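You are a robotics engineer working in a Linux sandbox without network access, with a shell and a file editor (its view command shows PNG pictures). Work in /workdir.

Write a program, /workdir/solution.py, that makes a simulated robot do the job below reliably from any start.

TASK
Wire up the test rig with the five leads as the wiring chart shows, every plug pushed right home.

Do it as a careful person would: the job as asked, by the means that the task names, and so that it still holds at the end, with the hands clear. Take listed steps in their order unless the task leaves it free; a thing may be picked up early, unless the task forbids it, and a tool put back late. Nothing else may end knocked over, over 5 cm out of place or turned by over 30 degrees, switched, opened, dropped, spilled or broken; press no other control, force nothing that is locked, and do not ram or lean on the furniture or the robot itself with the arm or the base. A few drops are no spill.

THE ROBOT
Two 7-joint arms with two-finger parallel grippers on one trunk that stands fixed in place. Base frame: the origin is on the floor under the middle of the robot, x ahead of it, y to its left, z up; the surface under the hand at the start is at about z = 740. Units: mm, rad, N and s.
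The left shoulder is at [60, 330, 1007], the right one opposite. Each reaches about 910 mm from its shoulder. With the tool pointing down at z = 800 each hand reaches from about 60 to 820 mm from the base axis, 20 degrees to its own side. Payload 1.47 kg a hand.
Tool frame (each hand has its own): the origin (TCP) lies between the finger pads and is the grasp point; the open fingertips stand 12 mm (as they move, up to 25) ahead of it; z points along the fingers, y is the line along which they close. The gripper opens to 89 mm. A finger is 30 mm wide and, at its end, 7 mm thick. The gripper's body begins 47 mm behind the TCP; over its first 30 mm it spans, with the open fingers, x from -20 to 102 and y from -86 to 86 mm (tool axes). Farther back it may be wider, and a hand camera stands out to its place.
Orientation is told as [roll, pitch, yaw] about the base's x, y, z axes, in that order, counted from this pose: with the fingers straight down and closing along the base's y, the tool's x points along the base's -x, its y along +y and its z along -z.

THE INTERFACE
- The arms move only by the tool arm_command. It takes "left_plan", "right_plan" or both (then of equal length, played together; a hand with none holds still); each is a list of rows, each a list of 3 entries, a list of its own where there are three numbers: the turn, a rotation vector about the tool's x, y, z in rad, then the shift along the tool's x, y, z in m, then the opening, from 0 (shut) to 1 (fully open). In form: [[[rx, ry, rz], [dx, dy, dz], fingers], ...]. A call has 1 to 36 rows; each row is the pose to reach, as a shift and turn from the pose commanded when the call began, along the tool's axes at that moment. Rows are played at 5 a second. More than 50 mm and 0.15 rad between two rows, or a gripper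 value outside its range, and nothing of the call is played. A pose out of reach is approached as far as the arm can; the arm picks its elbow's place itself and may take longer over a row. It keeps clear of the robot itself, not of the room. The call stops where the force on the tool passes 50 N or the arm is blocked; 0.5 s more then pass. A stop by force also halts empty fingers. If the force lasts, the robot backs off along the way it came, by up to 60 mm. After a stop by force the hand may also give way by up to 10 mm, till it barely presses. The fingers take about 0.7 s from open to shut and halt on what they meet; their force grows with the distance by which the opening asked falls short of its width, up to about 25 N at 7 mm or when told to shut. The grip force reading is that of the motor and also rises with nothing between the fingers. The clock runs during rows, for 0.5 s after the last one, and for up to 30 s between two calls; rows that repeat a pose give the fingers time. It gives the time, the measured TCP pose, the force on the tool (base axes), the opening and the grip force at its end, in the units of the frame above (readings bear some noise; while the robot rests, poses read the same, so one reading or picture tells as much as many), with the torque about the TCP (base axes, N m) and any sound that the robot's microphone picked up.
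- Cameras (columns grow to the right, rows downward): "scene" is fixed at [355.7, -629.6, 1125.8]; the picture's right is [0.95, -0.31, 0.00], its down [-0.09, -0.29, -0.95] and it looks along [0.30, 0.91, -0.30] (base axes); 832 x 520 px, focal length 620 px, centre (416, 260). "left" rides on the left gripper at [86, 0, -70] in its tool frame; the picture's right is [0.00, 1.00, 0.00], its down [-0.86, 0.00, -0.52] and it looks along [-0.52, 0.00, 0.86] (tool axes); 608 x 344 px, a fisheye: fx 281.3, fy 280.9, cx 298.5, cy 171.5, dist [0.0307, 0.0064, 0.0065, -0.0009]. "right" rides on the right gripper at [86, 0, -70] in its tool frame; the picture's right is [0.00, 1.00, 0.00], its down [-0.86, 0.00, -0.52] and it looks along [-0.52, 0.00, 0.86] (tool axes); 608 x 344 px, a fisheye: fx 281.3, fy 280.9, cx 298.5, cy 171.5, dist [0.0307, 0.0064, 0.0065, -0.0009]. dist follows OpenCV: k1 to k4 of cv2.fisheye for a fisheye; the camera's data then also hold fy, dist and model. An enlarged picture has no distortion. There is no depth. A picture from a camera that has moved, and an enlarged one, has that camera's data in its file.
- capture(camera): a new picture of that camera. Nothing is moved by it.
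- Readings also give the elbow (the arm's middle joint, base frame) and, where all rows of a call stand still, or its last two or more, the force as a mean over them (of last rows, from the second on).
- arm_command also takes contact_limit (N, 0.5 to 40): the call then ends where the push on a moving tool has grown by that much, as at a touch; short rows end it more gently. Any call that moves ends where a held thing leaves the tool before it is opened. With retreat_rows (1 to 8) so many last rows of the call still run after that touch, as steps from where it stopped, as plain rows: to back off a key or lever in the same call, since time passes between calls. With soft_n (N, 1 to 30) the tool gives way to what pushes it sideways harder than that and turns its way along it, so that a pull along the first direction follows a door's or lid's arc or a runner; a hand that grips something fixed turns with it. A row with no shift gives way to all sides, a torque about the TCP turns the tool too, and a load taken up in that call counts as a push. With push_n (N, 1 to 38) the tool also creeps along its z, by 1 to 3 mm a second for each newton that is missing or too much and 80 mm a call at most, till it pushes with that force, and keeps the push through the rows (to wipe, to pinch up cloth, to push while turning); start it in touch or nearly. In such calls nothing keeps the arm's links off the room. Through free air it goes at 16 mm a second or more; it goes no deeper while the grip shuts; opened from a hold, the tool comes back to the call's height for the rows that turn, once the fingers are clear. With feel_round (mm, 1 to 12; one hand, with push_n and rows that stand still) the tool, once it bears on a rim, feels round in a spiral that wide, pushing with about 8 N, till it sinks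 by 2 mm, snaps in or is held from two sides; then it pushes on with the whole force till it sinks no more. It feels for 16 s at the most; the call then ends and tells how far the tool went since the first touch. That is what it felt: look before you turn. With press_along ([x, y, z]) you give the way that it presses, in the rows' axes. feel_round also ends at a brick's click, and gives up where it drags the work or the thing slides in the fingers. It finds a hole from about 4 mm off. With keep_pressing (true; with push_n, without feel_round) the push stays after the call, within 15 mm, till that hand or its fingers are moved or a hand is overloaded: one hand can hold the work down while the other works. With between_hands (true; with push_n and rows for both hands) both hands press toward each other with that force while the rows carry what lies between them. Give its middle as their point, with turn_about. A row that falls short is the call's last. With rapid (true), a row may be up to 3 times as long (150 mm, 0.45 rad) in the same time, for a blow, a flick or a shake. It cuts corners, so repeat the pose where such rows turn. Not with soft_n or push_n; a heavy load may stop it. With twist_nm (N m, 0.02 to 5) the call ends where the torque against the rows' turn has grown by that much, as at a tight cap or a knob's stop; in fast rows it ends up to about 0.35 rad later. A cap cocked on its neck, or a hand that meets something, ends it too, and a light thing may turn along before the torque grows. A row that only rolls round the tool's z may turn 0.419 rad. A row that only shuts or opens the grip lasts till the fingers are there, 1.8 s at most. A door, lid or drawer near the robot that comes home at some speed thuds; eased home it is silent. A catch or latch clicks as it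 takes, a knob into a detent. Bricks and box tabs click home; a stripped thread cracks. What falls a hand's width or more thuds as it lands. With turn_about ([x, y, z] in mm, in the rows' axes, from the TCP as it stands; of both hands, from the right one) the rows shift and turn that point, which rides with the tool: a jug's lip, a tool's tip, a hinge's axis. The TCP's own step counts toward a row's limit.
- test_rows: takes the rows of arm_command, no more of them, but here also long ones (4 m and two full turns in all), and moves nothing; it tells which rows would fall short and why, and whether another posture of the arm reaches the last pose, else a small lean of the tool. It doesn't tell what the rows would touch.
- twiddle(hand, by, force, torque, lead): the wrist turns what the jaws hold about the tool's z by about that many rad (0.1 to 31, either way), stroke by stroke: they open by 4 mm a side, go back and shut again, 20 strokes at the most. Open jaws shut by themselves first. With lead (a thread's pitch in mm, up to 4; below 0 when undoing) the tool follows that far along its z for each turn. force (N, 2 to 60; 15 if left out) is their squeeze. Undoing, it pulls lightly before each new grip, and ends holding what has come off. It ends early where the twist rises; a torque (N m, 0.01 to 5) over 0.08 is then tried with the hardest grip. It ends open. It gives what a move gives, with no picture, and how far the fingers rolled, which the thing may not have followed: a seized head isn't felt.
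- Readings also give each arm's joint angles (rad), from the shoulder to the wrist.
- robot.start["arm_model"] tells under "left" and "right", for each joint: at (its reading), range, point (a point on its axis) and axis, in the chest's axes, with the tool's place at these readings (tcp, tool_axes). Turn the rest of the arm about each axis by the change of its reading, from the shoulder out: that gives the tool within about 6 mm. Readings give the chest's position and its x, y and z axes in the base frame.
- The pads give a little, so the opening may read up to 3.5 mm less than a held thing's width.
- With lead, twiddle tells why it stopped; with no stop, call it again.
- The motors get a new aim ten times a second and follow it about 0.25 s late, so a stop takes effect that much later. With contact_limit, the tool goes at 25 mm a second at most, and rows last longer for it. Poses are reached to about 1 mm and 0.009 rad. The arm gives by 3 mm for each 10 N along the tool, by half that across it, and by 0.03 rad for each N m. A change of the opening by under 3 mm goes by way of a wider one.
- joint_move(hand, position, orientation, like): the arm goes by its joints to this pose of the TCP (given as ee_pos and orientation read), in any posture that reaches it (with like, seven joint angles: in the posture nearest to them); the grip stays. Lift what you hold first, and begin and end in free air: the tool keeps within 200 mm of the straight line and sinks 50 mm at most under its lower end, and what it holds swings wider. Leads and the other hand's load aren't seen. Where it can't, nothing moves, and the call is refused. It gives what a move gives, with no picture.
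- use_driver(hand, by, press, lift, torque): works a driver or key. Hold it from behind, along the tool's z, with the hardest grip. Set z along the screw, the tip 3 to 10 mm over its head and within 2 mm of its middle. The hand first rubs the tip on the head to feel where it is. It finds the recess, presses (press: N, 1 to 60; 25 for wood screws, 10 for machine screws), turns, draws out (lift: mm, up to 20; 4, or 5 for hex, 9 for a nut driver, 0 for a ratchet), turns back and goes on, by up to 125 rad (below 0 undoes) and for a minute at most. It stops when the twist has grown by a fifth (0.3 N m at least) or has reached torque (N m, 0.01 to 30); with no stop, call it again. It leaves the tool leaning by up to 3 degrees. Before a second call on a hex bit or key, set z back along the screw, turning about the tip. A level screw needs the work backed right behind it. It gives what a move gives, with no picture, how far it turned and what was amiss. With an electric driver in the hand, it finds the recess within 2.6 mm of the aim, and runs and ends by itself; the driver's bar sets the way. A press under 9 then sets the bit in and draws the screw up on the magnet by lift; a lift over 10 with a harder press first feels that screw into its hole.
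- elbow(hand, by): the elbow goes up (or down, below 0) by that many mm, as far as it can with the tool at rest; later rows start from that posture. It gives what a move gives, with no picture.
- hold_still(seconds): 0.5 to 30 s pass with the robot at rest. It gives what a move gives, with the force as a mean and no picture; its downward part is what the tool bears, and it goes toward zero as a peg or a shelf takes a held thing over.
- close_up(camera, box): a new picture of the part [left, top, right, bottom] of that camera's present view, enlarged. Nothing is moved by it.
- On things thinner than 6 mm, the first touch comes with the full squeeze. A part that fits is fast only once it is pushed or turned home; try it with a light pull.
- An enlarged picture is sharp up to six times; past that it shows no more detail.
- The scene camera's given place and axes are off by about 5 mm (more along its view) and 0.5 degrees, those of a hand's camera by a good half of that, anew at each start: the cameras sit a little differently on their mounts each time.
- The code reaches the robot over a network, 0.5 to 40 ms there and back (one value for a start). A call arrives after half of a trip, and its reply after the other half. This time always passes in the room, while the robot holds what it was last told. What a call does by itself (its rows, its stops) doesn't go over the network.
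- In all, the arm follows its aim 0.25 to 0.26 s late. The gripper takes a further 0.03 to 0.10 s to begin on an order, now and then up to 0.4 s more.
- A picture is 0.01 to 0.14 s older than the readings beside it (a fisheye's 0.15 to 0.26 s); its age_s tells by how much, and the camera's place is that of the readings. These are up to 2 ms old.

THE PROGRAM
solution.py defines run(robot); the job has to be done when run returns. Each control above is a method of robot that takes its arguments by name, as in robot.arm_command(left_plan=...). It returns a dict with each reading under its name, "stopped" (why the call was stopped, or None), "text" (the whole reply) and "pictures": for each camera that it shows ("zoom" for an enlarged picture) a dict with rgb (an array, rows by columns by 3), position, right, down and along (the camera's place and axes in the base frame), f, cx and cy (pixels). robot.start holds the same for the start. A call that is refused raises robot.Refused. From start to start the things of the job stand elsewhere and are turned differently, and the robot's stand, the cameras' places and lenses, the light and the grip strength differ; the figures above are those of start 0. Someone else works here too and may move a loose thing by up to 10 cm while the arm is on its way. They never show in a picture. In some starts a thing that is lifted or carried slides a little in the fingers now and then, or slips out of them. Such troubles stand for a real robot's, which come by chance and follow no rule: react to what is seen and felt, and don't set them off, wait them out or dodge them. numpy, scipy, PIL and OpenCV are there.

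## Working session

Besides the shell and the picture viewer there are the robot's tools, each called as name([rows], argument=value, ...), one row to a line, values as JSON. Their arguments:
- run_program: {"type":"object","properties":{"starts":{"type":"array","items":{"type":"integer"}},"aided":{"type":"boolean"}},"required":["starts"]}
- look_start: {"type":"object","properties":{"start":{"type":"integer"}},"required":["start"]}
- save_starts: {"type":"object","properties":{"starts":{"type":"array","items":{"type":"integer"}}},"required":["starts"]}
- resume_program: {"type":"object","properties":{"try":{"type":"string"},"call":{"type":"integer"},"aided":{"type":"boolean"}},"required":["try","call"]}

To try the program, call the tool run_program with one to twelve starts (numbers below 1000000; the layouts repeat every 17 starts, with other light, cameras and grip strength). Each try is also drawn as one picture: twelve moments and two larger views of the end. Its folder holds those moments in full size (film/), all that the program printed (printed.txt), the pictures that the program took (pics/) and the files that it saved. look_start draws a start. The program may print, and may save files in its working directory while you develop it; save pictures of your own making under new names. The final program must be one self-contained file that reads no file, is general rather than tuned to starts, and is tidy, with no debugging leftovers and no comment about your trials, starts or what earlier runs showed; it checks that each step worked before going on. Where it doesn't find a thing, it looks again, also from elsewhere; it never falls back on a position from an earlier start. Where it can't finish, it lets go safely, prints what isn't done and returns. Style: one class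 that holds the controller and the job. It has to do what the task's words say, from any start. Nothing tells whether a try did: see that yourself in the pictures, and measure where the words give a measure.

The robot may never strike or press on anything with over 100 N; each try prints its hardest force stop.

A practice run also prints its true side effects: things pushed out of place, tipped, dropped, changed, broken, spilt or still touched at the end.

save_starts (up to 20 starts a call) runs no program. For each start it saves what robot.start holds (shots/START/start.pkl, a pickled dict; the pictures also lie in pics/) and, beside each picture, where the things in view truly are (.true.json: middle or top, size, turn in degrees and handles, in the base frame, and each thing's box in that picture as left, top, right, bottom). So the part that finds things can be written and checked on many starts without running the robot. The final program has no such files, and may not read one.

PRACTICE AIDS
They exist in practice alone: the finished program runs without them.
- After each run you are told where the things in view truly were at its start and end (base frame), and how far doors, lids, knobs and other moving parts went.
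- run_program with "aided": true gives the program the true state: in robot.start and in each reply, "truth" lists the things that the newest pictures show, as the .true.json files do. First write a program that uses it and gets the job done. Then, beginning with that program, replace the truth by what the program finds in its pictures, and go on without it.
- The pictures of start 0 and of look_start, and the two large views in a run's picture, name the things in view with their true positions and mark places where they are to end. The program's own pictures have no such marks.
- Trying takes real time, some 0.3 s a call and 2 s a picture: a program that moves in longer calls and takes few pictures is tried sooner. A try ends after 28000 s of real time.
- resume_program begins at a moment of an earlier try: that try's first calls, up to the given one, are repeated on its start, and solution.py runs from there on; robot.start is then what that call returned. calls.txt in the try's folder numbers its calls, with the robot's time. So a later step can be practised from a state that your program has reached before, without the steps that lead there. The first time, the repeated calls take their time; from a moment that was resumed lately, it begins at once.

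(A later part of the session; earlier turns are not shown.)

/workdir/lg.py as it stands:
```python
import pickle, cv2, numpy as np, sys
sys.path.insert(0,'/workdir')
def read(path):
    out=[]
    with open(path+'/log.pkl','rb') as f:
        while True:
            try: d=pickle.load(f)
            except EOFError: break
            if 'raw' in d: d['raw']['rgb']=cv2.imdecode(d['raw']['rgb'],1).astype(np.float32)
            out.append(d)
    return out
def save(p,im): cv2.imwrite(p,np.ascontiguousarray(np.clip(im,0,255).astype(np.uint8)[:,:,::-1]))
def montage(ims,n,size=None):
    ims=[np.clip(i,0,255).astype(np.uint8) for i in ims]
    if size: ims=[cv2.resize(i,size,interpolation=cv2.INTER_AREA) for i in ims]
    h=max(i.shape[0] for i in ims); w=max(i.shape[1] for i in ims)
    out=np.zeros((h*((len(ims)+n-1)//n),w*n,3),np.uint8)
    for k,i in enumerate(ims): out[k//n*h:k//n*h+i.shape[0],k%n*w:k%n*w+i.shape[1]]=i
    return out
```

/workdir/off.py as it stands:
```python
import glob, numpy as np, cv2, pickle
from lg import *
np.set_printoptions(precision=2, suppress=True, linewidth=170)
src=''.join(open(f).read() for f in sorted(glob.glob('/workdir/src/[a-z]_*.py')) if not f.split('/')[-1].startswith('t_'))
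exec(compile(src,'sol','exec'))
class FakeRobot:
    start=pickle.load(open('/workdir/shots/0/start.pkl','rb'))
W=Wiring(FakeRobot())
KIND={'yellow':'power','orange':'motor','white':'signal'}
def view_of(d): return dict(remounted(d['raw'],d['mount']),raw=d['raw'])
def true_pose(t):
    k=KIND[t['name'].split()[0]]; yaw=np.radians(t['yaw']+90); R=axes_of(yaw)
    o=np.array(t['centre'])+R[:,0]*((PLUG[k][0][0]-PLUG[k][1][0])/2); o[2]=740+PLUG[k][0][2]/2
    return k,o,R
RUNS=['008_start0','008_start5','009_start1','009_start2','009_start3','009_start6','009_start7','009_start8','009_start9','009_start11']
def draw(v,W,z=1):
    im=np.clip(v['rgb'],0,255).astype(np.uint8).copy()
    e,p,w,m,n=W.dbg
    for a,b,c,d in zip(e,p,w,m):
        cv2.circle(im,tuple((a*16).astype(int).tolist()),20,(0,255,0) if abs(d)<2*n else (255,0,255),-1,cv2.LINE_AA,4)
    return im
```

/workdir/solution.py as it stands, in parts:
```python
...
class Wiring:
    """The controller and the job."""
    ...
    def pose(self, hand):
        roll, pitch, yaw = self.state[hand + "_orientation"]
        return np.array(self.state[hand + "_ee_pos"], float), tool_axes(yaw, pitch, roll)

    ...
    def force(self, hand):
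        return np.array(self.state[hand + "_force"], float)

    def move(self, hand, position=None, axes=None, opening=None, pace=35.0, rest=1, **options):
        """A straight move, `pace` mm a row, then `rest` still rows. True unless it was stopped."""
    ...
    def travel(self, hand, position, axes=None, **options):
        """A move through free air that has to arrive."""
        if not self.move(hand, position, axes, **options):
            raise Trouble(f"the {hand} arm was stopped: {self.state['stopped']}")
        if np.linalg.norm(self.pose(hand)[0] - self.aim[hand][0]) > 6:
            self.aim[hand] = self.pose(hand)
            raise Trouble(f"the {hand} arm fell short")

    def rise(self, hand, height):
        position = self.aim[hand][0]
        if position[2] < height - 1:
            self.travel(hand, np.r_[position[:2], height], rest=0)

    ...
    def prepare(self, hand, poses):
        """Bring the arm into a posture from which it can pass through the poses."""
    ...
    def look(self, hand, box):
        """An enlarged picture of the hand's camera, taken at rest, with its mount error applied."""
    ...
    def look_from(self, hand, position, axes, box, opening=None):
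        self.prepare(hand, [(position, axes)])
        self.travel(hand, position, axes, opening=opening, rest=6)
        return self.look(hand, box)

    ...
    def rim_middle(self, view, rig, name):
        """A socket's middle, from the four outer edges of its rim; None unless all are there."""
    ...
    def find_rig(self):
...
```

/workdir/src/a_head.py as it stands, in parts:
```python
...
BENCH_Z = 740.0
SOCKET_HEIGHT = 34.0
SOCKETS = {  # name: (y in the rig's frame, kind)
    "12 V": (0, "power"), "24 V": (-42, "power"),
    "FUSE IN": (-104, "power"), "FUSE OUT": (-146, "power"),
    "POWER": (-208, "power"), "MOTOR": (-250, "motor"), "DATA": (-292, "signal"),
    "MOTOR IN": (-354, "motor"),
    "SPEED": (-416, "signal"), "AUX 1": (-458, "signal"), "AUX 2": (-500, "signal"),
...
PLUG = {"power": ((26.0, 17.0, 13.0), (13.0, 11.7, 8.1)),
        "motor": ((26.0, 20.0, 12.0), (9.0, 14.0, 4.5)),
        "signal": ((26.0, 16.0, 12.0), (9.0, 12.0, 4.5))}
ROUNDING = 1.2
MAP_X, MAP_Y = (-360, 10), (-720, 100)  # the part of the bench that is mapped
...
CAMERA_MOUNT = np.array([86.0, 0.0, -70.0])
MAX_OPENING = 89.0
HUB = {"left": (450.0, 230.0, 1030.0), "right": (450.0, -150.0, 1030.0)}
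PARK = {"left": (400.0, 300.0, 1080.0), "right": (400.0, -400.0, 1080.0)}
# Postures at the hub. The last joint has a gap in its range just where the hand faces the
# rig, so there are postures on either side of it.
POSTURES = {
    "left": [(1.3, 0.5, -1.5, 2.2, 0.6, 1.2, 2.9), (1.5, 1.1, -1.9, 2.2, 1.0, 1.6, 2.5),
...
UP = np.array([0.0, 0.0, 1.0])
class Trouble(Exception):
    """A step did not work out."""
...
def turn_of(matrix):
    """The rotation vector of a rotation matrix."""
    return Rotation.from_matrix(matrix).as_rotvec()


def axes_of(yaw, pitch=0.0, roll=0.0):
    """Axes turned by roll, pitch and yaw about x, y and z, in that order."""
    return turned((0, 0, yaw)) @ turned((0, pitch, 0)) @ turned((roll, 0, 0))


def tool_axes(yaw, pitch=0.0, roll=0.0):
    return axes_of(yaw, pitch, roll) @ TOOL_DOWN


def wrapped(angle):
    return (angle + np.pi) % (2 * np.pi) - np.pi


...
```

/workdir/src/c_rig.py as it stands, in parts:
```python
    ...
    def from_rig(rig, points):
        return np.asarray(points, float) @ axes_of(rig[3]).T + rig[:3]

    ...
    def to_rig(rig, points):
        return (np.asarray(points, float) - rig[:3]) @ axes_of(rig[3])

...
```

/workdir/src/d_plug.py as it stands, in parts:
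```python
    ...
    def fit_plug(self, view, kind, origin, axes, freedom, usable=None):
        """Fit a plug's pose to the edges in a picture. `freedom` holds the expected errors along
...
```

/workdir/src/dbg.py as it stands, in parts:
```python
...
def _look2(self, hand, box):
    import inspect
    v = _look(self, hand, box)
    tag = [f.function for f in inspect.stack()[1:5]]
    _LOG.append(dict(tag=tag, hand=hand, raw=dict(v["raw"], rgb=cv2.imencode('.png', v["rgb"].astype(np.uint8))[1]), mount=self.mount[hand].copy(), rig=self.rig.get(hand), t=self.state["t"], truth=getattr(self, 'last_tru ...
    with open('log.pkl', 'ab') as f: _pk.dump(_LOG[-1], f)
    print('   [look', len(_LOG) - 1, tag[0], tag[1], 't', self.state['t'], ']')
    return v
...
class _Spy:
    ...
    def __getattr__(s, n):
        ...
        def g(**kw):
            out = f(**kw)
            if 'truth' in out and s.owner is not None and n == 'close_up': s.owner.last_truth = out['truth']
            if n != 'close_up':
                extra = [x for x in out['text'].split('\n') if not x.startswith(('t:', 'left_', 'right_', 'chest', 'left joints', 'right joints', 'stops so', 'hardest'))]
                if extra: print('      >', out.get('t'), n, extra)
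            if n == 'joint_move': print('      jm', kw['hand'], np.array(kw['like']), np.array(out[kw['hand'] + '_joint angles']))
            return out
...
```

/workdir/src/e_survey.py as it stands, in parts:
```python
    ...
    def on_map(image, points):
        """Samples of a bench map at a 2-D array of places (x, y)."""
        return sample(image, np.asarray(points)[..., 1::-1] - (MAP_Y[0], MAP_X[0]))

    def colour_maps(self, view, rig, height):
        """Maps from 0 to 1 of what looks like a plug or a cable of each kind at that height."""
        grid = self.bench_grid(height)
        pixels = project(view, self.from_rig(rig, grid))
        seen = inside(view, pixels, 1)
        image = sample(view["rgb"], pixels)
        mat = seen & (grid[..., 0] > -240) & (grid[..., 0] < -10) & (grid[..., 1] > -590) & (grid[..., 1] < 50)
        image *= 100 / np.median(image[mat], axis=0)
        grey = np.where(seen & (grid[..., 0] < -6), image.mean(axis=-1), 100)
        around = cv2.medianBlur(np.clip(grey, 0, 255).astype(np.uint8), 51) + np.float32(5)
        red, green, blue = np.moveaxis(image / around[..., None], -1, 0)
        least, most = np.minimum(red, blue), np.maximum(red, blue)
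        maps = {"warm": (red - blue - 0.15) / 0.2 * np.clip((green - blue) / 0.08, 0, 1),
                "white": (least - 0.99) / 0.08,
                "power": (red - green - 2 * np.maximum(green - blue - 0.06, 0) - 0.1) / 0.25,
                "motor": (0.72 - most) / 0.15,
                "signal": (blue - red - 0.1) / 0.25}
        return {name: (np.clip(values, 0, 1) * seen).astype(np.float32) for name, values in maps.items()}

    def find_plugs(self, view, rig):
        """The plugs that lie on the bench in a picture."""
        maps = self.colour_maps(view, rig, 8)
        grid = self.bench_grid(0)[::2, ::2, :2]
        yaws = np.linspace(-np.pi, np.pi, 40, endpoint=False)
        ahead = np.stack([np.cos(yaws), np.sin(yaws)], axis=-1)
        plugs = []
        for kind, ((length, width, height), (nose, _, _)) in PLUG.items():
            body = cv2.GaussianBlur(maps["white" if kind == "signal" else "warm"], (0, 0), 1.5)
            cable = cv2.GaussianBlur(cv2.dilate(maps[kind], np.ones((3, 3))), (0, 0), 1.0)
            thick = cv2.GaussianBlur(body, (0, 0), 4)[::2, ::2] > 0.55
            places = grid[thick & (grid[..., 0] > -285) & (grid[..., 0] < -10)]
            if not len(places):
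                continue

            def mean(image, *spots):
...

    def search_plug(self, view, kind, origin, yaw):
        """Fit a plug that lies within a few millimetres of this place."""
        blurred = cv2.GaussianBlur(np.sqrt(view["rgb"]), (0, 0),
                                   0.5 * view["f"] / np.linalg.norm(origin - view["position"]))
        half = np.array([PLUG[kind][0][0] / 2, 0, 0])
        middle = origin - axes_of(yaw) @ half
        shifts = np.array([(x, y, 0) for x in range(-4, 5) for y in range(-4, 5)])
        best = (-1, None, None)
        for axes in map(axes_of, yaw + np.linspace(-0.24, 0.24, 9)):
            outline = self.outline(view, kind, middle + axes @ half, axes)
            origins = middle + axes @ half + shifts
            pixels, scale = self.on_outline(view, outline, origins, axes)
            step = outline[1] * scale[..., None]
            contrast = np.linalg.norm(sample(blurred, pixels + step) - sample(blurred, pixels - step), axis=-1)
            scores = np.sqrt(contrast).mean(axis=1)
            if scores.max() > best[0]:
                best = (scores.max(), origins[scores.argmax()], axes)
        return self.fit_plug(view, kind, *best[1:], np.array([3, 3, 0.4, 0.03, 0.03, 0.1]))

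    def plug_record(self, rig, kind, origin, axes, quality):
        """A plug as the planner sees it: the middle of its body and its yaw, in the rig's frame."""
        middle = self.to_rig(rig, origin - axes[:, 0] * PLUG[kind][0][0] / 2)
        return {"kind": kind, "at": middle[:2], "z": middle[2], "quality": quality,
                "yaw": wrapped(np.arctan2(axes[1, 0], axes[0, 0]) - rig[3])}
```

View /workdir/tmp/a.png

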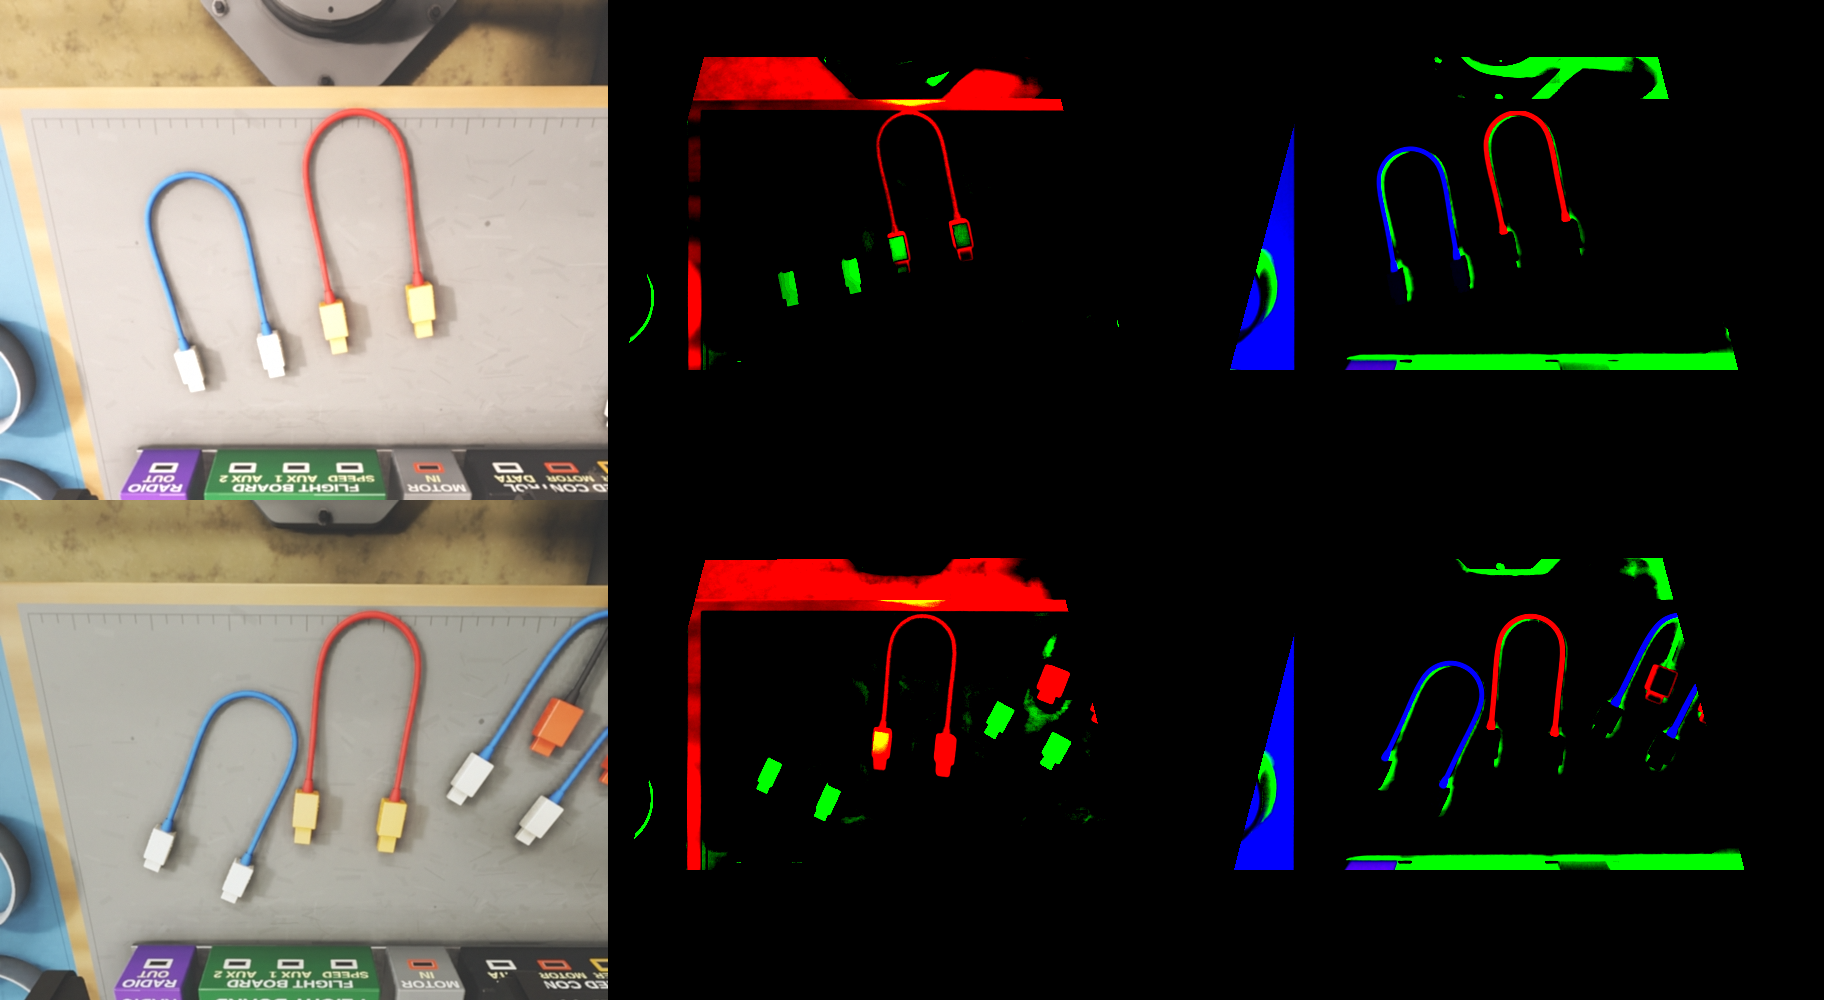

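```bash
cd /workdir; python - <<'E'
s=open('/workdir/src/e_survey.py').read()
s=s.replace('''        maps = {"warm": (red - blue - 0.15) / 0.2 * np.clip((green - blue) / 0.08, 0, 1),
''','''        maps = {"warm": np.maximum((red - blue - 0.15) / 0.2 * np.clip((green - blue) / 0.08, 0, 1),
                                   (np.minimum(red, green) - 1.01) / 0.08),
''')
a=s.index('        plugs = []\n'); b=s.index('    def search_plug')
s=s[:a]+'''        guesses = []
        for kind, ((length, width, height), (nose, _, _)) in PLUG.items():
            body = cv2.GaussianBlur(maps["white" if kind == "signal" else "warm"], (0, 0), 1.5)
            cable = cv2.GaussianBlur(cv2.dilate(maps[kind], np.ones((3, 3))), (0, 0), 1.0)
            thick = cv2.GaussianBlur(body, (0, 0), 4)[::2, ::2] > 0.55
            places = grid[thick & (grid[..., 0] > -280) & (grid[..., 0] < -10)]
            if not len(places):
                continue

            def mean(image, *spots):
                return np.mean([self.on_map(image, places[:, None] + x * ahead + y * ahead[:, ::-1] * (-1, 1))
                                for x, y in spots], axis=0)

            side, back = width / 2 - 3, -length / 2
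            filled = mean(body, *itertools.product((-9, 0, 9), (-side, side)), (nose / 2 - back, 0))
            free = 1 - mean(body, *itertools.product((-6, 6), (-side - 10, side + 10)), (nose + 6 - back, 0),
                            (back - 9, side + 2), (back - 9, -side - 2))
            scores = filled * free * mean(cable, (back - 7, 0), (back - 12, 0), (back - 19, 0))
            while scores.max() > 0.35:
                index, turn = np.unravel_index(scores.argmax(), scores.shape)
                origin = np.r_[places[index] + ahead[turn] * length / 2, height / 2]
                guesses.append((scores.max(), kind, places[index], origin, yaws[turn]))
                scores[np.linalg.norm(places - places[index], axis=1) < 12] = 0
        plugs = []
        for score, kind, place, origin, yaw in sorted(guesses, key=lambda guess: -guess[0]):
            if all(np.linalg.norm(place - plug["at"]) > 16 or plug["quality"] < score + 0.8 for plug in plugs):
                origin, axes, share = self.search_plug(view, kind, self.from_rig(rig, origin), rig[3] + yaw)
                if share > 0.6 and share + score > 1.2:
                    plugs.append(self.plug_record(rig, kind, origin, axes, share + score))
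        return plugs

'''+s[b:]
s+='''    def trace_cable(self, cable, plug, others):
        """Follow a plug's cable over its colour map: {index of another plug: (score, path to it)}."""
        def boot(plug):
            return plug["at"] - 22 * np.array([np.cos(plug["yaw"]), np.sin(plug["yaw"])])

        turns = np.linspace(-0.16, 0.16, 9)
        paths, headings = boot(plug)[None, None], np.array([plug["yaw"] + np.pi])
        bends, scores, ends = np.zeros(1), np.zeros(1), {}
        for step in range(1, 58):
            bends = np.clip(0.7 * bends[:, None] + turns, -0.35, 0.35)
            headings = headings[:, None] + bends
            places = paths[:, -1, None] + 5 * np.stack([np.cos(headings), np.sin(headings)], axis=-1)
            scores = scores[:, None] + self.on_map(cable, places) - 12 * turns ** 2
            order = np.argsort(-scores, axis=None)
            cells = np.c_[places.reshape(-1, 2) / 2.5, headings.ravel() / 0.15].round()[order]
            keep = order[np.sort(np.unique(cells, axis=0, return_index=True)[1])[:400]]
            paths = np.concatenate([paths[keep // len(turns)], places.reshape(-1, 1, 2)[keep]], axis=1)
            bends, headings, scores = bends.ravel()[keep], headings.ravel()[keep], scores.ravel()[keep]
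            for index, other in others.items() if step >= 40 else ():
                values = (scores - np.linalg.norm(paths[:, -1] - boot(other), axis=1)
                          - 8 * np.abs(wrapped(headings - other["yaw"]))) / step
                if values.max() > ends.get(index, (-np.inf,))[0]:
                    ends[index] = (values.max(), paths[values.argmax()])
        return ends

    def read_bench(self, views, rig):
        """What survey pictures show: the loose plugs, the traced cables between them, colour maps."""
        plugs = []
        for plug in sorted((plug for view in views for plug in self.find_plugs(view, rig)),
                           key=lambda plug: -plug["quality"]):
            if all(np.linalg.norm(plug["at"] - other["at"]) > (15 if plug["quality"] > 1.5 else 24)
                   for other in plugs):
                plugs.append(plug)
        places = [self.to_rig(rig, view["position"])[1] for view in views]
        nearest = np.abs(np.arange(*MAP_Y) - np.array(places)[:, None]).argmin(axis=0)
        layers = [self.colour_maps(view, rig, 3) for view in views]
        maps = {name: np.choose(nearest, [layer[name] for layer in layers]) for name in layers[0]}
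        cables = {}
        for index, plug in enumerate(plugs):
            others = {i: other for i, other in enumerate(plugs) if i != index and other["kind"] == plug["kind"]
                      and np.linalg.norm(other["at"] - plug["at"]) < 280}
            if others:
                cable = cv2.GaussianBlur(maps[plug["kind"]], (0, 0), 1.0)
                ridge = cable - 0.6 * cv2.GaussianBlur(cable, (0, 0), 5.0)
                for other, found in self.trace_cable(ridge / 0.75, plug, others).items():
                    pair = (min(index, other), max(index, other))
                    cables[pair] = max(found, cables.get(pair, (-np.inf,)), key=lambda item: item[0])
        return plugs, cables, maps

'''
open('/workdir/src/e_survey.py','w').write(s)
E
cat > t5.py <<'E'
from off import *
import time
ims=[]
for r in RUNS:
    L=[d for d in read('runs/'+r) if d['note']=='survey']; t0=time.time()
    P,C,M=W.read_bench([view_of(d) for d in L],L[0]['rig'])
    print(r,f'{time.time()-t0:.1f}s',len(P),np.array([p['quality'] for p in P]),{k:round(float(c[0]),2) for k,c in C.items()})
    im=(np.dstack([M['power'],M['motor']*0.6,M['signal']])*200).astype(np.uint8)
    for k,c in C.items():
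        if c[0]>0.3: cv2.polylines(im,[np.int32(c[1][:,::-1]-(MAP_Y[0],MAP_X[0]))],False,(255,255,255),1)
    for p in P: cv2.circle(im,np.int32(p['at'][::-1]-(MAP_Y[0],MAP_X[0])).tolist(),9,(255,255,0),1)
    ims.append(im)
save('tmp/a.png',montage(ims,2))
E
python t5.py
```

```text
008_start0 6.4s 10 [1.99 1.98 1.98 1.97 1.94 1.85 1.77 1.71 1.68 1.61] {(0, 1): 0.93, (0, 5): -4.08, (2, 4): 0.92, (3, 8): 0.94, (5, 6): 0.88, (7, 9): 0.76}
008_start5 10.6s 10 [1.99 1.99 1.99 1.98 1.98 1.95 1.92 1.9  1.79 1.73] {(0, 1): 0.93, (0, 6): 0.79, (0, 8): -0.3, (1, 6): -0.11, (1, 8): 0.76, (2, 7): 0.94, (3, 4): 0.93, (3, 7): -2.82, (4, 7): -3.53, (5, 9): 0.83, (6, 8): 0.89}
009_start1 6.8s 11 [2.   1.99 1.99 1.98 1.97 1.92 1.89 1.89 1.89 1.87 1.23] {(0, 1): 0.95, (2, 9): 0.94, (3, 7): 0.85, (3, 10): -3.29, (4, 5): -3.83, (4, 8): 0.95, (5, 6): 0.93, (7, 10): -2.17}
009_start2 6.4s 10 [2.   1.99 1.99 1.98 1.98 1.98 1.97 1.72 1.68 1.63] {(0, 3): 0.93, (1, 4): 0.91, (1, 8): -3.21, (1, 9): -2.26, (2, 6): 0.89, (4, 8): -2.19, (5, 7): 0.88, (8, 9): 0.94}
009_start3 7.5s 10 [1.99 1.98 1.98 1.98 1.96 1.96 1.89 1.87 1.79 1.64] {(0, 2): 0.89, (0, 4): -2.94, (0, 9): -2.0, (1, 8): 0.94, (2, 4): -2.13, (3, 5): 0.9, (4, 9): 0.91, (6, 7): 0.9}
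009_start6 7.8s 10 [1.99 1.99 1.98 1.96 1.95 1.94 1.85 1.85 1.8  1.47] {(0, 2): 0.94, (1, 4): 0.93, (3, 8): 0.93, (5, 6): 0.8, (7, 9): 0.95}
009_start7 7.1s 10 [2.   1.99 1.99 1.99 1.99 1.98 1.98 1.96 1.96 1.68] {(0, 2): 0.93, (1, 4): 0.95, (3, 5): 0.95, (3, 7): -2.48, (3, 8): -3.57, (5, 8): -2.4, (6, 9): 0.78, (7, 8): 0.95}
009_start8 7.4s 10 [1.99 1.99 1.96 1.96 1.95 1.93 1.91 1.9  1.8  1.72] {(0, 5): 0.92, (1, 6): -4.49, (1, 7): 0.93, (2, 8): 0.9, (3, 4): 0.76, (6, 9): 0.94}
009_start9 9.2s 10 [1.99 1.99 1.99 1.99 1.97 1.96 1.95 1.93 1.93 1.66] {(0, 1): 0.92, (0, 6): -2.81, (0, 7): -2.35, (1, 6): -2.04, (2, 5): 0.93, (3, 4): 0.91, (6, 7): 0.95, (8, 9): 0.76}
009_start11 8.1s 10 [1.99 1.99 1.99 1.98 1.98 1.97 1.92 1.81 1.77 1.74] {(0, 7): 0.94, (1, 3): 0.9, (2, 5): 0.87, (2, 6): -2.03, (4, 8): 0.82, (5, 6): -3.05, (5, 9): -2.06, (6, 9): 0.95}
```

View /workdir/tmp/a.png

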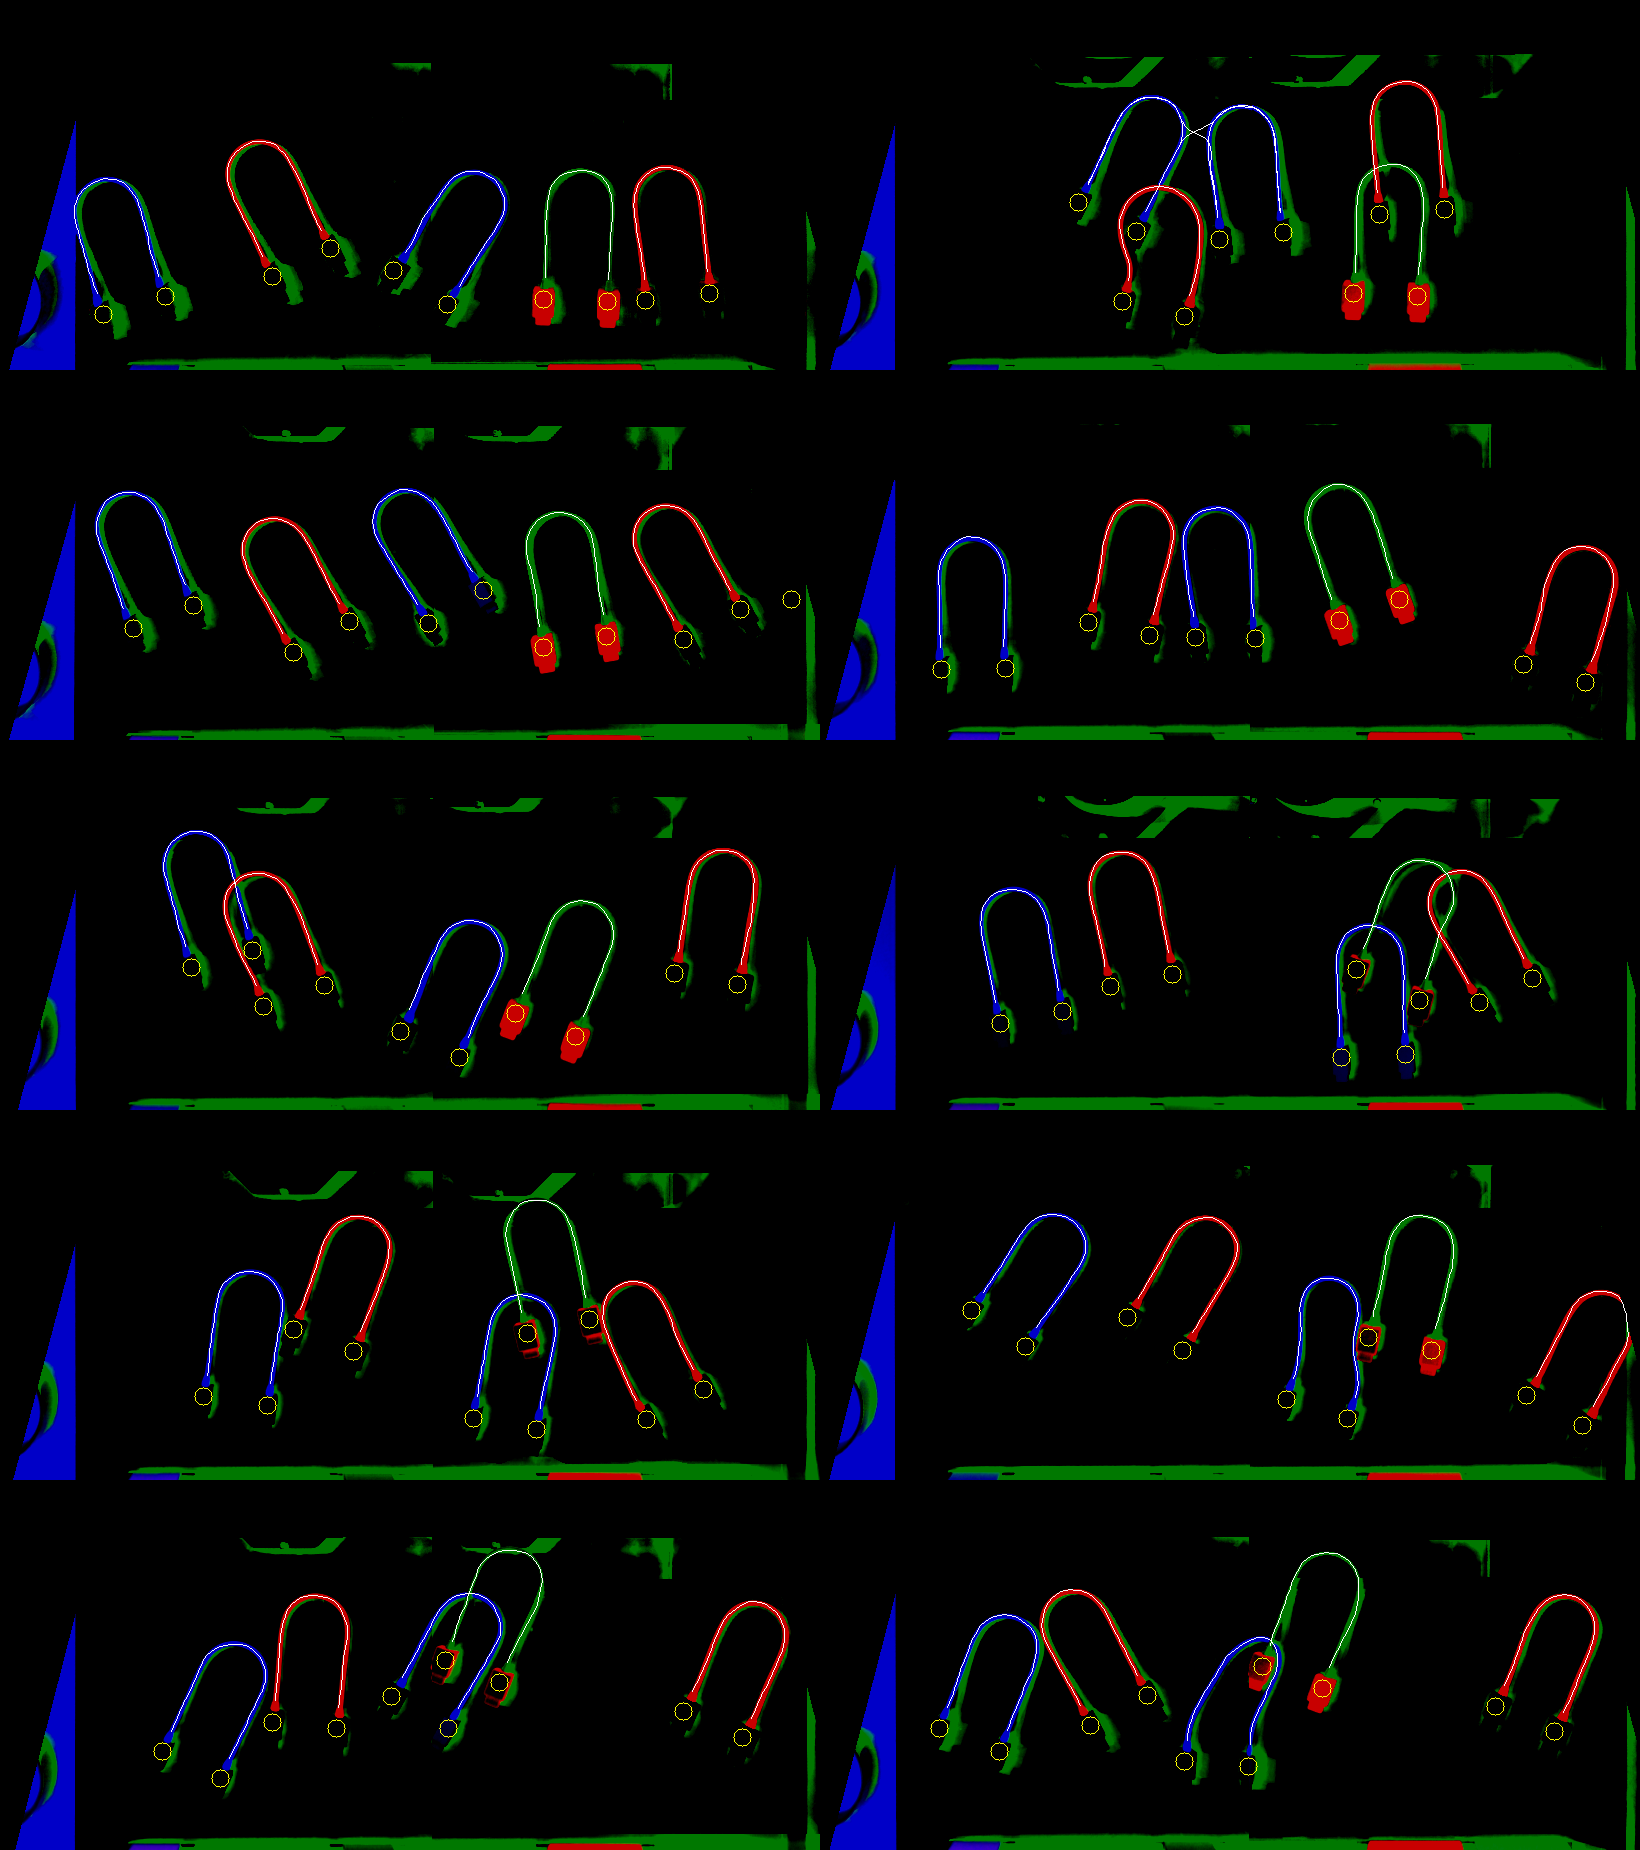

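```bash
cd /workdir; cat > t6.py <<'E'
from off import *
ims=[]
res={k:[] for k in PLUG}
for r in RUNS:
    for d in read('runs/'+r):
        if d['note'] and d['note'][0]=='hover':
            k,o,R=true_pose(d['note'][1]); v=view_of(d)
            o,R,q=W.search_plug(v,k,o,np.arctan2(R[1,0],R[0,0]))
        if d['note'] and d['note'][0]=='closed':
            tcp,tool=d['note'][2]; v=view_of(d)
            go=tool.T@(np.r_[o[:2],740+PLUG[k][0][2]/2]-tcp); go[1]=0; gR=tool.T@axes_of(np.arctan2(tool[0,1]*-1,tool[1,1]))
            o0=v['tcp']+v['tool']@go; R0=v['tool']@gR; w=PLUG[k][0][1]
            us=lambda p:(p[:,0]>-3.5)|(abs(p[:,1])<w/2-ROUNDING-0.3)
            o2,R2,q=W.fit_plug(v,k,o0,R0,np.array([2,1,2,0.03,0.08,0.02]),us)
            o2,R2,q=W.fit_plug(v,k,o2,R2,np.array([2,1,2,0.03,0.08,0.02]),us)
            e=np.r_[R0.T@(o2-o0),turn_of(R0.T@R2)*100]; res[k].append(e)
            print(r[4:],k,e,round(q,2))
            if r in RUNS[4:6]: ims.append(draw(v,W))
for k in res: print(k,np.mean(res[k],0),np.std(res[k],0))
save('tmp/a.png',montage(ims,3))
E
python t6.py
```

```text
start0 motor [-0.45 -0.56  0.4  -0.42  0.4  -0.29] 0.88
start0 signal [ 0.13 -0.7  -0.17  0.25  0.18 -0.77] 0.93
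start5 motor [-0.21 -0.74  0.71 -0.53 -3.1  -0.66] 0.95
start1 power [ 0.12  0.49  0.2  -0.42 -1.95 -0.27] 0.62
start1 motor [ 0.3   0.3   0.17 -0.1  -1.64  0.24] 1.0
start1 signal [ 0.64  0.36 -0.42  0.39 -2.13  0.32] 0.95
start2 power [ 0.54 -0.09  0.02 -0.9   0.34 -0.  ] 0.83
start2 motor [ 0.74  0.05 -0.14  0.01  0.79  0.13] 0.97
start2 signal [ 0.17 -0.05  0.02  0.02  0.76  0.17] 0.86
start3 power [ 0.3   0.34  0.12 -0.05  1.23  0.05] 0.92
start3 motor [ 0.31  0.26  0.23  1.46 -0.52  1.02] 0.97
start3 signal [ 0.07  0.28 -0.08  0.03  0.57 -0.49] 0.96
start6 power [-0.06 -0.06  0.13  0.46  3.9   0.08] 0.64
start6 motor [ 0.21  0.1  -0.07  1.04  1.   -0.11] 1.0
start6 signal [-0.3   0.02  0.4   0.28  0.46  0.06] 0.85
start7 power [ 0.19  0.27  0.26  0.3   0.05 -0.46] 0.58
start7 motor [ 0.37  0.63 -0.38  0.18  0.15  0.45] 0.97
start7 signal [ 0.42  0.91 -0.2  -0.24  1.23  0.29] 0.89
start8 power [ 0.67 -0.24 -0.26  0.36  0.22 -0.46] 0.9
start8 motor [ 0.35 -0.13  0.33  0.73  0.06 -0.42] 0.92
start8 signal [-0.28 -0.32  0.02  0.52  0.74  0.07] 0.93
start9 power [-0.15  0.22  0.81  0.14 -0.32  0.03] 0.92
start9 motor [ 0.5   0.15 -0.46  2.45 -8.63 -1.35] 0.95
start9 signal [ 0.69  0.34  0.95 -0.09 -0.33  0.19] 0.83
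start11 power [ 0.9   0.03 -0.18  0.    1.59  0.27] 0.93
start11 motor [ 0.71  0.16 -0.38  0.21  1.07 -0.14] 0.97
start11 signal [ 0.36 -0.05 -0.22  0.6   0.76  0.25] 0.93
power [ 0.31  0.12  0.14 -0.01  0.63 -0.09] [0.34 0.23 0.3  0.43 1.59 0.25]
motor [ 0.28  0.02  0.04  0.5  -1.04 -0.11] [0.35 0.38 0.37 0.88 2.81 0.61]
signal [0.21 0.09 0.04 0.19 0.25 0.01] [0.33 0.43 0.39 0.27 0.93 0.36]
```

```bash
cd /workdir; cat > src/f_hand.py <<'E'
    # ---------------------------------------------------------------- handling plugs

    def plug_pose(self, hand, kind, at, yaw, lift=0.0):
        """The base-frame pose of a plug whose body's middle is `lift` over this place on the bench."""
        rig, (length, _, height) = self.rig[hand], PLUG[kind][0]
        axes = axes_of(rig[3] + yaw)
        return self.from_rig(rig, np.r_[at, height / 2 + lift]) + axes[:, 0] * length / 2, axes

    @staticmethod
    def usual_grip(kind, tips=TIP_GAP):
        """A plug's pose in the tool's frame when taken with the fingertips `tips` over the bench."""
        tool = tool_axes(0, GRIP_LEAN)
        tips_middle = np.array([-GRIP_BACK, 0, tips - PLUG[kind][0][2] / 2])
        return tool.T @ -tips_middle + (0, 0, FINGER_REACH), tool.T

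    @staticmethod
    def tool_pose(grip, origin, axes):
        """The tool's pose that brings a plug held with this grip to that pose."""
        tool = axes @ grip[1].T
        return origin - tool @ grip[0], tool

    def held_pose(self, hand):
        tcp, tool = self.pose(hand)
        return tcp + tool @ self.grip[0], tool @ self.grip[1]

    def holds(self, hand, kind):
        return abs(self.state[hand + "_opening"] - PLUG[kind][0][1]) < 1.5

    def pick(self, hand, plug, tips):
        """Look at a plug from close by and take it between the fingers, leaving it on the bench."""
        kind = plug["kind"]
        origin, axes = self.plug_pose(hand, kind, plug["at"], plug["yaw"])
        tcp, tool = self.tool_pose(self.usual_grip(kind, tips), origin, axes)
        self.travel(hand, tcp + 110 * UP, tool, opening=PLUG[kind][0][1] + 11, rest=0)
        self.travel(hand, tcp + 48 * UP, rest=6)
        view = self.look(hand, (208, 70, 388, 250))
        origin, axes, share = self.search_plug(view, kind, origin, self.rig[hand][3] + plug["yaw"])
        if share < 0.65:
            raise Trouble(f"a {kind} plug is not where it was seen")
        level = axes_of(np.arctan2(axes[1, 0], axes[0, 0]))
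        origin[2] = BENCH_Z + PLUG[kind][0][2] / 2
        tcp, tool = self.tool_pose(self.usual_grip(kind, tips), origin, level)
        self.travel(hand, tcp + 42 * UP, tool, rest=0)
        if not self.move(hand, tcp, pace=8, contact_limit=3):
            height = self.pose(hand)[0][2]
            if height > tcp[2] - tips + 6.5:
                raise Trouble(f"the fingers met something beside a {kind} plug")
            self.move(hand, np.r_[tcp[:2], height + 0.5])
        self.move(hand, opening=0, rest=2)
        tcp, tool = self.pose(hand)
        self.grip = (tool.T @ (origin - tcp) * (1, 0, 1), self.usual_grip(kind)[1])
        if not self.holds(hand, kind):
            raise Trouble(f"the fingers did not shut on the {kind} plug alone")

    def see_grip(self, hand, kind):
        """Measure how the plug sits in the fingers. Gives the picture."""
        view = self.look(hand, (223, 180, 373, 330))
        side = PLUG[kind][0][1] / 2 - ROUNDING - 0.3

        def beyond_pads(points):
            return (points[:, 0] > -3.5) | (np.abs(points[:, 1]) < side)

        origin, axes = self.held_pose(hand)
        for _ in range(2):
            origin, axes, share = self.fit_plug(view, kind, origin, axes,
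                                                np.array([2, 1, 2, 0.03, 0.08, 0.02]), beyond_pads)
        tcp, tool = self.pose(hand)
        print('   grip', kind, axes.T @ (origin - self.held_pose(hand)[0]), turn_of(self.held_pose(hand)[1].T @ axes) * 100, round(share, 2))  #DBG
        self.grip = (tool.T @ (origin - tcp), tool.T @ axes)
        return view

    def before_socket(self, hand, kind, mouth, gap):
        """The tool's pose with the held plug's nose `gap` before a socket's mouth."""
        axes = axes_of(self.rig[hand][3])
        return self.tool_pose(self.grip, mouth - axes[:, 0] * (PLUG[kind][1][0] + gap), axes)

    def sight(self, hand, name):
        """Hold the plug before a socket and measure both in one picture. Gives the socket's mouth."""
        (y, kind), rig = SOCKETS[name], self.rig[hand]
        mouth = self.from_rig(rig, (0, y, SOCKET_HEIGHT))
        self.travel(hand, *self.before_socket(hand, kind, mouth, 24), pace=15, rest=6)
        view = self.see_grip(hand, kind)
        seen = self.rim_middle(view, rig, name)
        print('   mouth', name, None if seen is None else seen - mouth)  #DBG
        return mouth if seen is None else seen

    def let_go(self, hand, kind):
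        self.move(hand, opening=PLUG[kind][0][1] + 9, rest=2)
        self.rise(hand, 870)

    def survey(self, hand, places):
        rig = self.rig[hand]
        return [self.look_from(hand, self.from_rig(rig, (-146, y, 282)), tool_axes(rig[3], 0.1),
                               (158, 0, 438, 280), MAX_OPENING) for y in places]

E
python - <<'E'
s=open('/workdir/src/a_head.py').read()
s=s.replace('MAX_OPENING = 89.0\n','''MAX_OPENING = 89.0
FINGER_REACH = 25.0  # of the nearly shut fingertips beyond the TCP
GRIP_BACK = 19.5  # from the front of a plug's body to the middle of the fingers
GRIP_LEAN = -0.04
TIP_GAP = 2.0  # between the fingertips and the bench
''')
open('/workdir/src/a_head.py','w').write(s)
E
cat > mk.sh <<'E'
#!/bin/bash
cd /workdir; cat src/[a-s]_*.py src/dbg.py src/$1.py > solution.py; python -c "import ast;ast.parse(open('solution.py').read())"
E
chmod +x mk.sh
cat > src/t_e1.py <<'E'

def run(robot):
    spy = _Spy(robot); w = Wiring(spy); spy.owner = w
    w.find_rig(); h = 'left'; rig = w.rig[h]
    plugs, cables, maps = w.read_bench(w.survey(h, (-130,)), rig)
    for kind, name, y in (('power', 'FUSE IN', -75), ('motor', 'MOTOR', -175), ('signal', 'DATA', -275)):
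        p = min((p for p in plugs if p['kind'] == kind), key=lambda p: abs(p['at'][1] - y))
        g = w.tool_pose(w.usual_grip(kind), *w.plug_pose(h, kind, p['at'], p['yaw']))
        w.grip = w.usual_grip(kind)
        m = w.from_rig(rig, (0, SOCKETS[name][0], 34))
        w.prepare(h, [g, w.before_socket(h, kind, m, -10)])
        w.pick(h, p, TIP_GAP)
        w.rise(h, 820)
        m = w.sight(h, name)
        N = PLUG[kind][1][0]
        def rel():
            o, a = w.held_pose(h); return o + a[:, 0] * N - m
        for off in [(0, 0), (1.5, 0), (-2.5, 0), (3.5, 0), (0, 1.5), (0, -1.5), (0, 2.5), (0, -2.5), (0, 3.5), (0, -3.5)]:
            mm = m + (0, *off)
            w.travel(h, *w.before_socket(h, kind, mm, 4), pace=8, rest=3)
            f0 = w.force(h); r0 = rel()
            if off == (0, 0):
                s = ''
                for d in np.arange(-2, N + 5.1, 1.5):
                    w.move(h, *w.before_socket(h, kind, mm, -d), rest=2)
                    s += f" {rel()[0]:.1f}:{(w.force(h) - f0)[0]:.0f}" + ('S' if 'snap' in w.state['text'] else '')
                print(kind, 'in', r0, s); s = ''
                for d in np.arange(N + 1, -4, -1.5):
                    w.move(h, *w.before_socket(h, kind, mm, -d), rest=2)
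                    s += f" {rel()[0]:.1f}:{(w.force(h) - f0)[0]:.0f}"
                print('out', s)
            else:
                ok = w.move(h, *w.before_socket(h, kind, mm, -N + 2), pace=2, rest=2, contact_limit=12)
                print(kind, off, r0, ok, rel(), w.force(h) - f0)
            w.move(h, *w.before_socket(h, kind, mm, 12), pace=4)
            m2 = w.sight(h, name)
        w.move(h, *w.before_socket(h, kind, m, 40)); w.move(h, w.aim[h][0] - UP * 26); w.let_go(h, kind)
E
sed -i "s/    print('   \[look'/    if 0: print('   [look'/; s/if n == 'joint_move': print/if 0 and n == 'joint_move': print/; s/if extra: print('      >', out.get('t'), n, extra)/if extra: print('      >', out.get('t'), n, [x[:60] for x in extra])/" src/dbg.py; ./mk.sh t_e1
```

```text
(no output)
```

run_program(starts=[0], aided=true)

```text
start 0: the program crashed; ended at 300 s after 206 calls; force stops 0; side effects: rg lead2 b is still touched; picture: runs/012_start0/film.png
truly, at the start (base frame, mm): red power lead middle [555.0, 410.0, 743.0]; yellow power plug middle [639.0, 451.0, 746.0], turned -84.0 degrees; yellow power plug middle [646.0, 387.0, 746.0], turned -84.0 degrees; red power lead middle [528.0, 8.0, 743.0]; yellow power plug middle [594.0, 74.0, 746.0], turned -65.0 degrees; yellow power plug middle [621.0, 16.0, 746.0], turned -65.0 degrees; black motor lead middle [558.0, 320.0, 743.0]; orange motor plug middle [645.0, 349.0, 746.0], turned -92.0 degrees; orange motor plug middle [643.0, 285.0, 746.0], turned -92.0 degrees; blue signal lead middle [558.0, 205.0, 743.0]; white signal plug middle [648.0, 186.0, 746.0], turned -122.0 degrees; white signal plug middle [614.0, 132.0, 746.0], turned -122.0 degrees; blue signal lead middle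 [566.0, -148.0, 743.0]; white signal plug middle [640.0, -93.0, 746.0], turned -73.0 degrees; white signal plug middle [658.0, -154.0, 746.0], turned -73.0 degrees; flight controller middle [518.0, -260.0, 744.0], turned 0.0 degrees
truly, at the end (base frame, mm): red power lead middle [558.0, 392.0, 746.0]; yellow power plug middle [643.0, 450.0, 746.0], turned -71.0 degrees; yellow power plug middle [646.0, 349.0, 759.0], turned -95.0 degrees; red power lead middle [528.0, 8.0, 743.0]; yellow power plug middle [594.0, 74.0, 746.0], turned -65.0 degrees; yellow power plug middle [621.0, 16.0, 746.0], turned -65.0 degrees; black motor lead middle [570.0, 275.0, 745.0]; orange motor plug middle [650.0, 351.0, 746.0], turned -60.0 degrees; orange motor plug middle [650.0, 211.0, 746.0], turned -106.0 degrees; blue signal lead middle [558.0, 205.0, 743.0]; white signal plug middle [648.0, 186.0, 746.0], turned -122.0 degrees; white signal plug middle [614.0, 132.0, 746.0], turned -122.0 degrees; blue signal lead middle [566.0, -148.0, 743.0]; white signal plug middle [640.0, -93.0, 746.0], turned -73.0 degrees; white signal plug middle [658.0, -154.0, 746.0], turned -73.0 degrees; wiring chart middle [966.0, 108.0, 873.0], turned -84.0 degrees
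 arm_command ['stopped in row 6 (left hand): the force on the tool changed ']
motor (-2.5, 0) [-3.51 -4.02  1.3 ] False [-0.02 -3.42  0.09] [-2.  -0.5  0.1]
   grip motor [ 0.   -0.12 -0.06] [-0.06 -0.01  0.02] 0.95
   mouth MOTOR [-0.   -0.16 -0.03]
      > 237.0 arm_command ['stopped in row 6 (left hand): the force on the tool changed ']
motor (3.5, 0) [-4.38  2.8   0.32] False [-0.28  3.09 -0.82] [-1.4  0.1  0.3]
   grip motor [0.   0.19 0.04] [-0.04 -0.02  0.15] 0.95
   mouth MOTOR [-0.   -0.29 -0.08]
motor (0, 1.5) [-3.04  0.26  1.98] True [ 3.45 -0.22  0.37] [-7.5 -0.1  0.3]
   grip motor [-0.06  0.   -0.12] [0.11 0.62 0.02] 0.94
   mouth MOTOR [-0.   -0.07  0.1 ]
      > 251.7 arm_command ['stopped in row 8 (left hand): the force on the tool changed ']
motor (0, -1.5) [-3.37 -0.57  0.  ] False [ 4.69 -0.05  0.11] [-0.8 -0.9  0.4]
   grip motor [-0.04 -0.03  0.04] [-0.06  0.08  0.06] 0.95
   mouth MOTOR [0.   0.05 0.18]
motor (0, 2.5) [-5.58  0.18  1.99] True [3.68 0.14 0.59] [-7.7 -0.3  1.5]
   grip motor [-0.   -0.05 -0.35] [0.4  1.39 0.08] 0.98
   mouth MOTOR [-0.   -0.05 -0.01]
      > 266.5 arm_command ['stopped in row 6 (left hand): the force on the tool changed ']
motor (0, -2.5) [-3.48 -0.19 -2.09] False [-0.06  0.2  -3.85] [-0.5  1.5 -1.2]
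   grip motor [-0.1  -0.   -0.08] [-0.11  0.11  0.02] 0.96
   mouth MOTOR [ 0.    0.02 -0.13]
      > 273.6 arm_command ['stopped in row 6 (left hand): the force on the tool changed ']
motor (0, 3.5) [-3.7  -0.11  4.53] False [-0.22 -0.29  2.66] [-0.9 -0.6  0. ]
   grip motor [0.05 0.12 0.1 ] [ 0.1  -0.07 -0.04] 0.96
   mouth MOTOR [0.   0.08 0.32]
      > 280.3 arm_command ['stopped in row 6 (left hand): the force on the tool changed ']
motor (0, -3.5) [-2.99 -0.19 -1.52] False [-0.17 -0.31 -3.33] [-1.4  0.6 -0.8]
   grip motor [ 0.05 -0.15  0.03] [-0.04 -0.04  0.03] 0.98
   mouth MOTOR [-0.   -0.23  0.03]
      > 299.8 arm_command ['stopped in row 6 (left hand): the force on the tool changed ']
Traceback (most recent call last):
  File "solution.py", line 820, in run
    w.pick(h, p, TIP_GAP)
    ~~~~~~^^^^^^^^^^^^^^^
  File "solution.py", line 733, in pick
    raise Trouble(f"the fingers met something beside a {kind} plug")
<run_path>.Trouble: the fingers met something beside a signal plug
```

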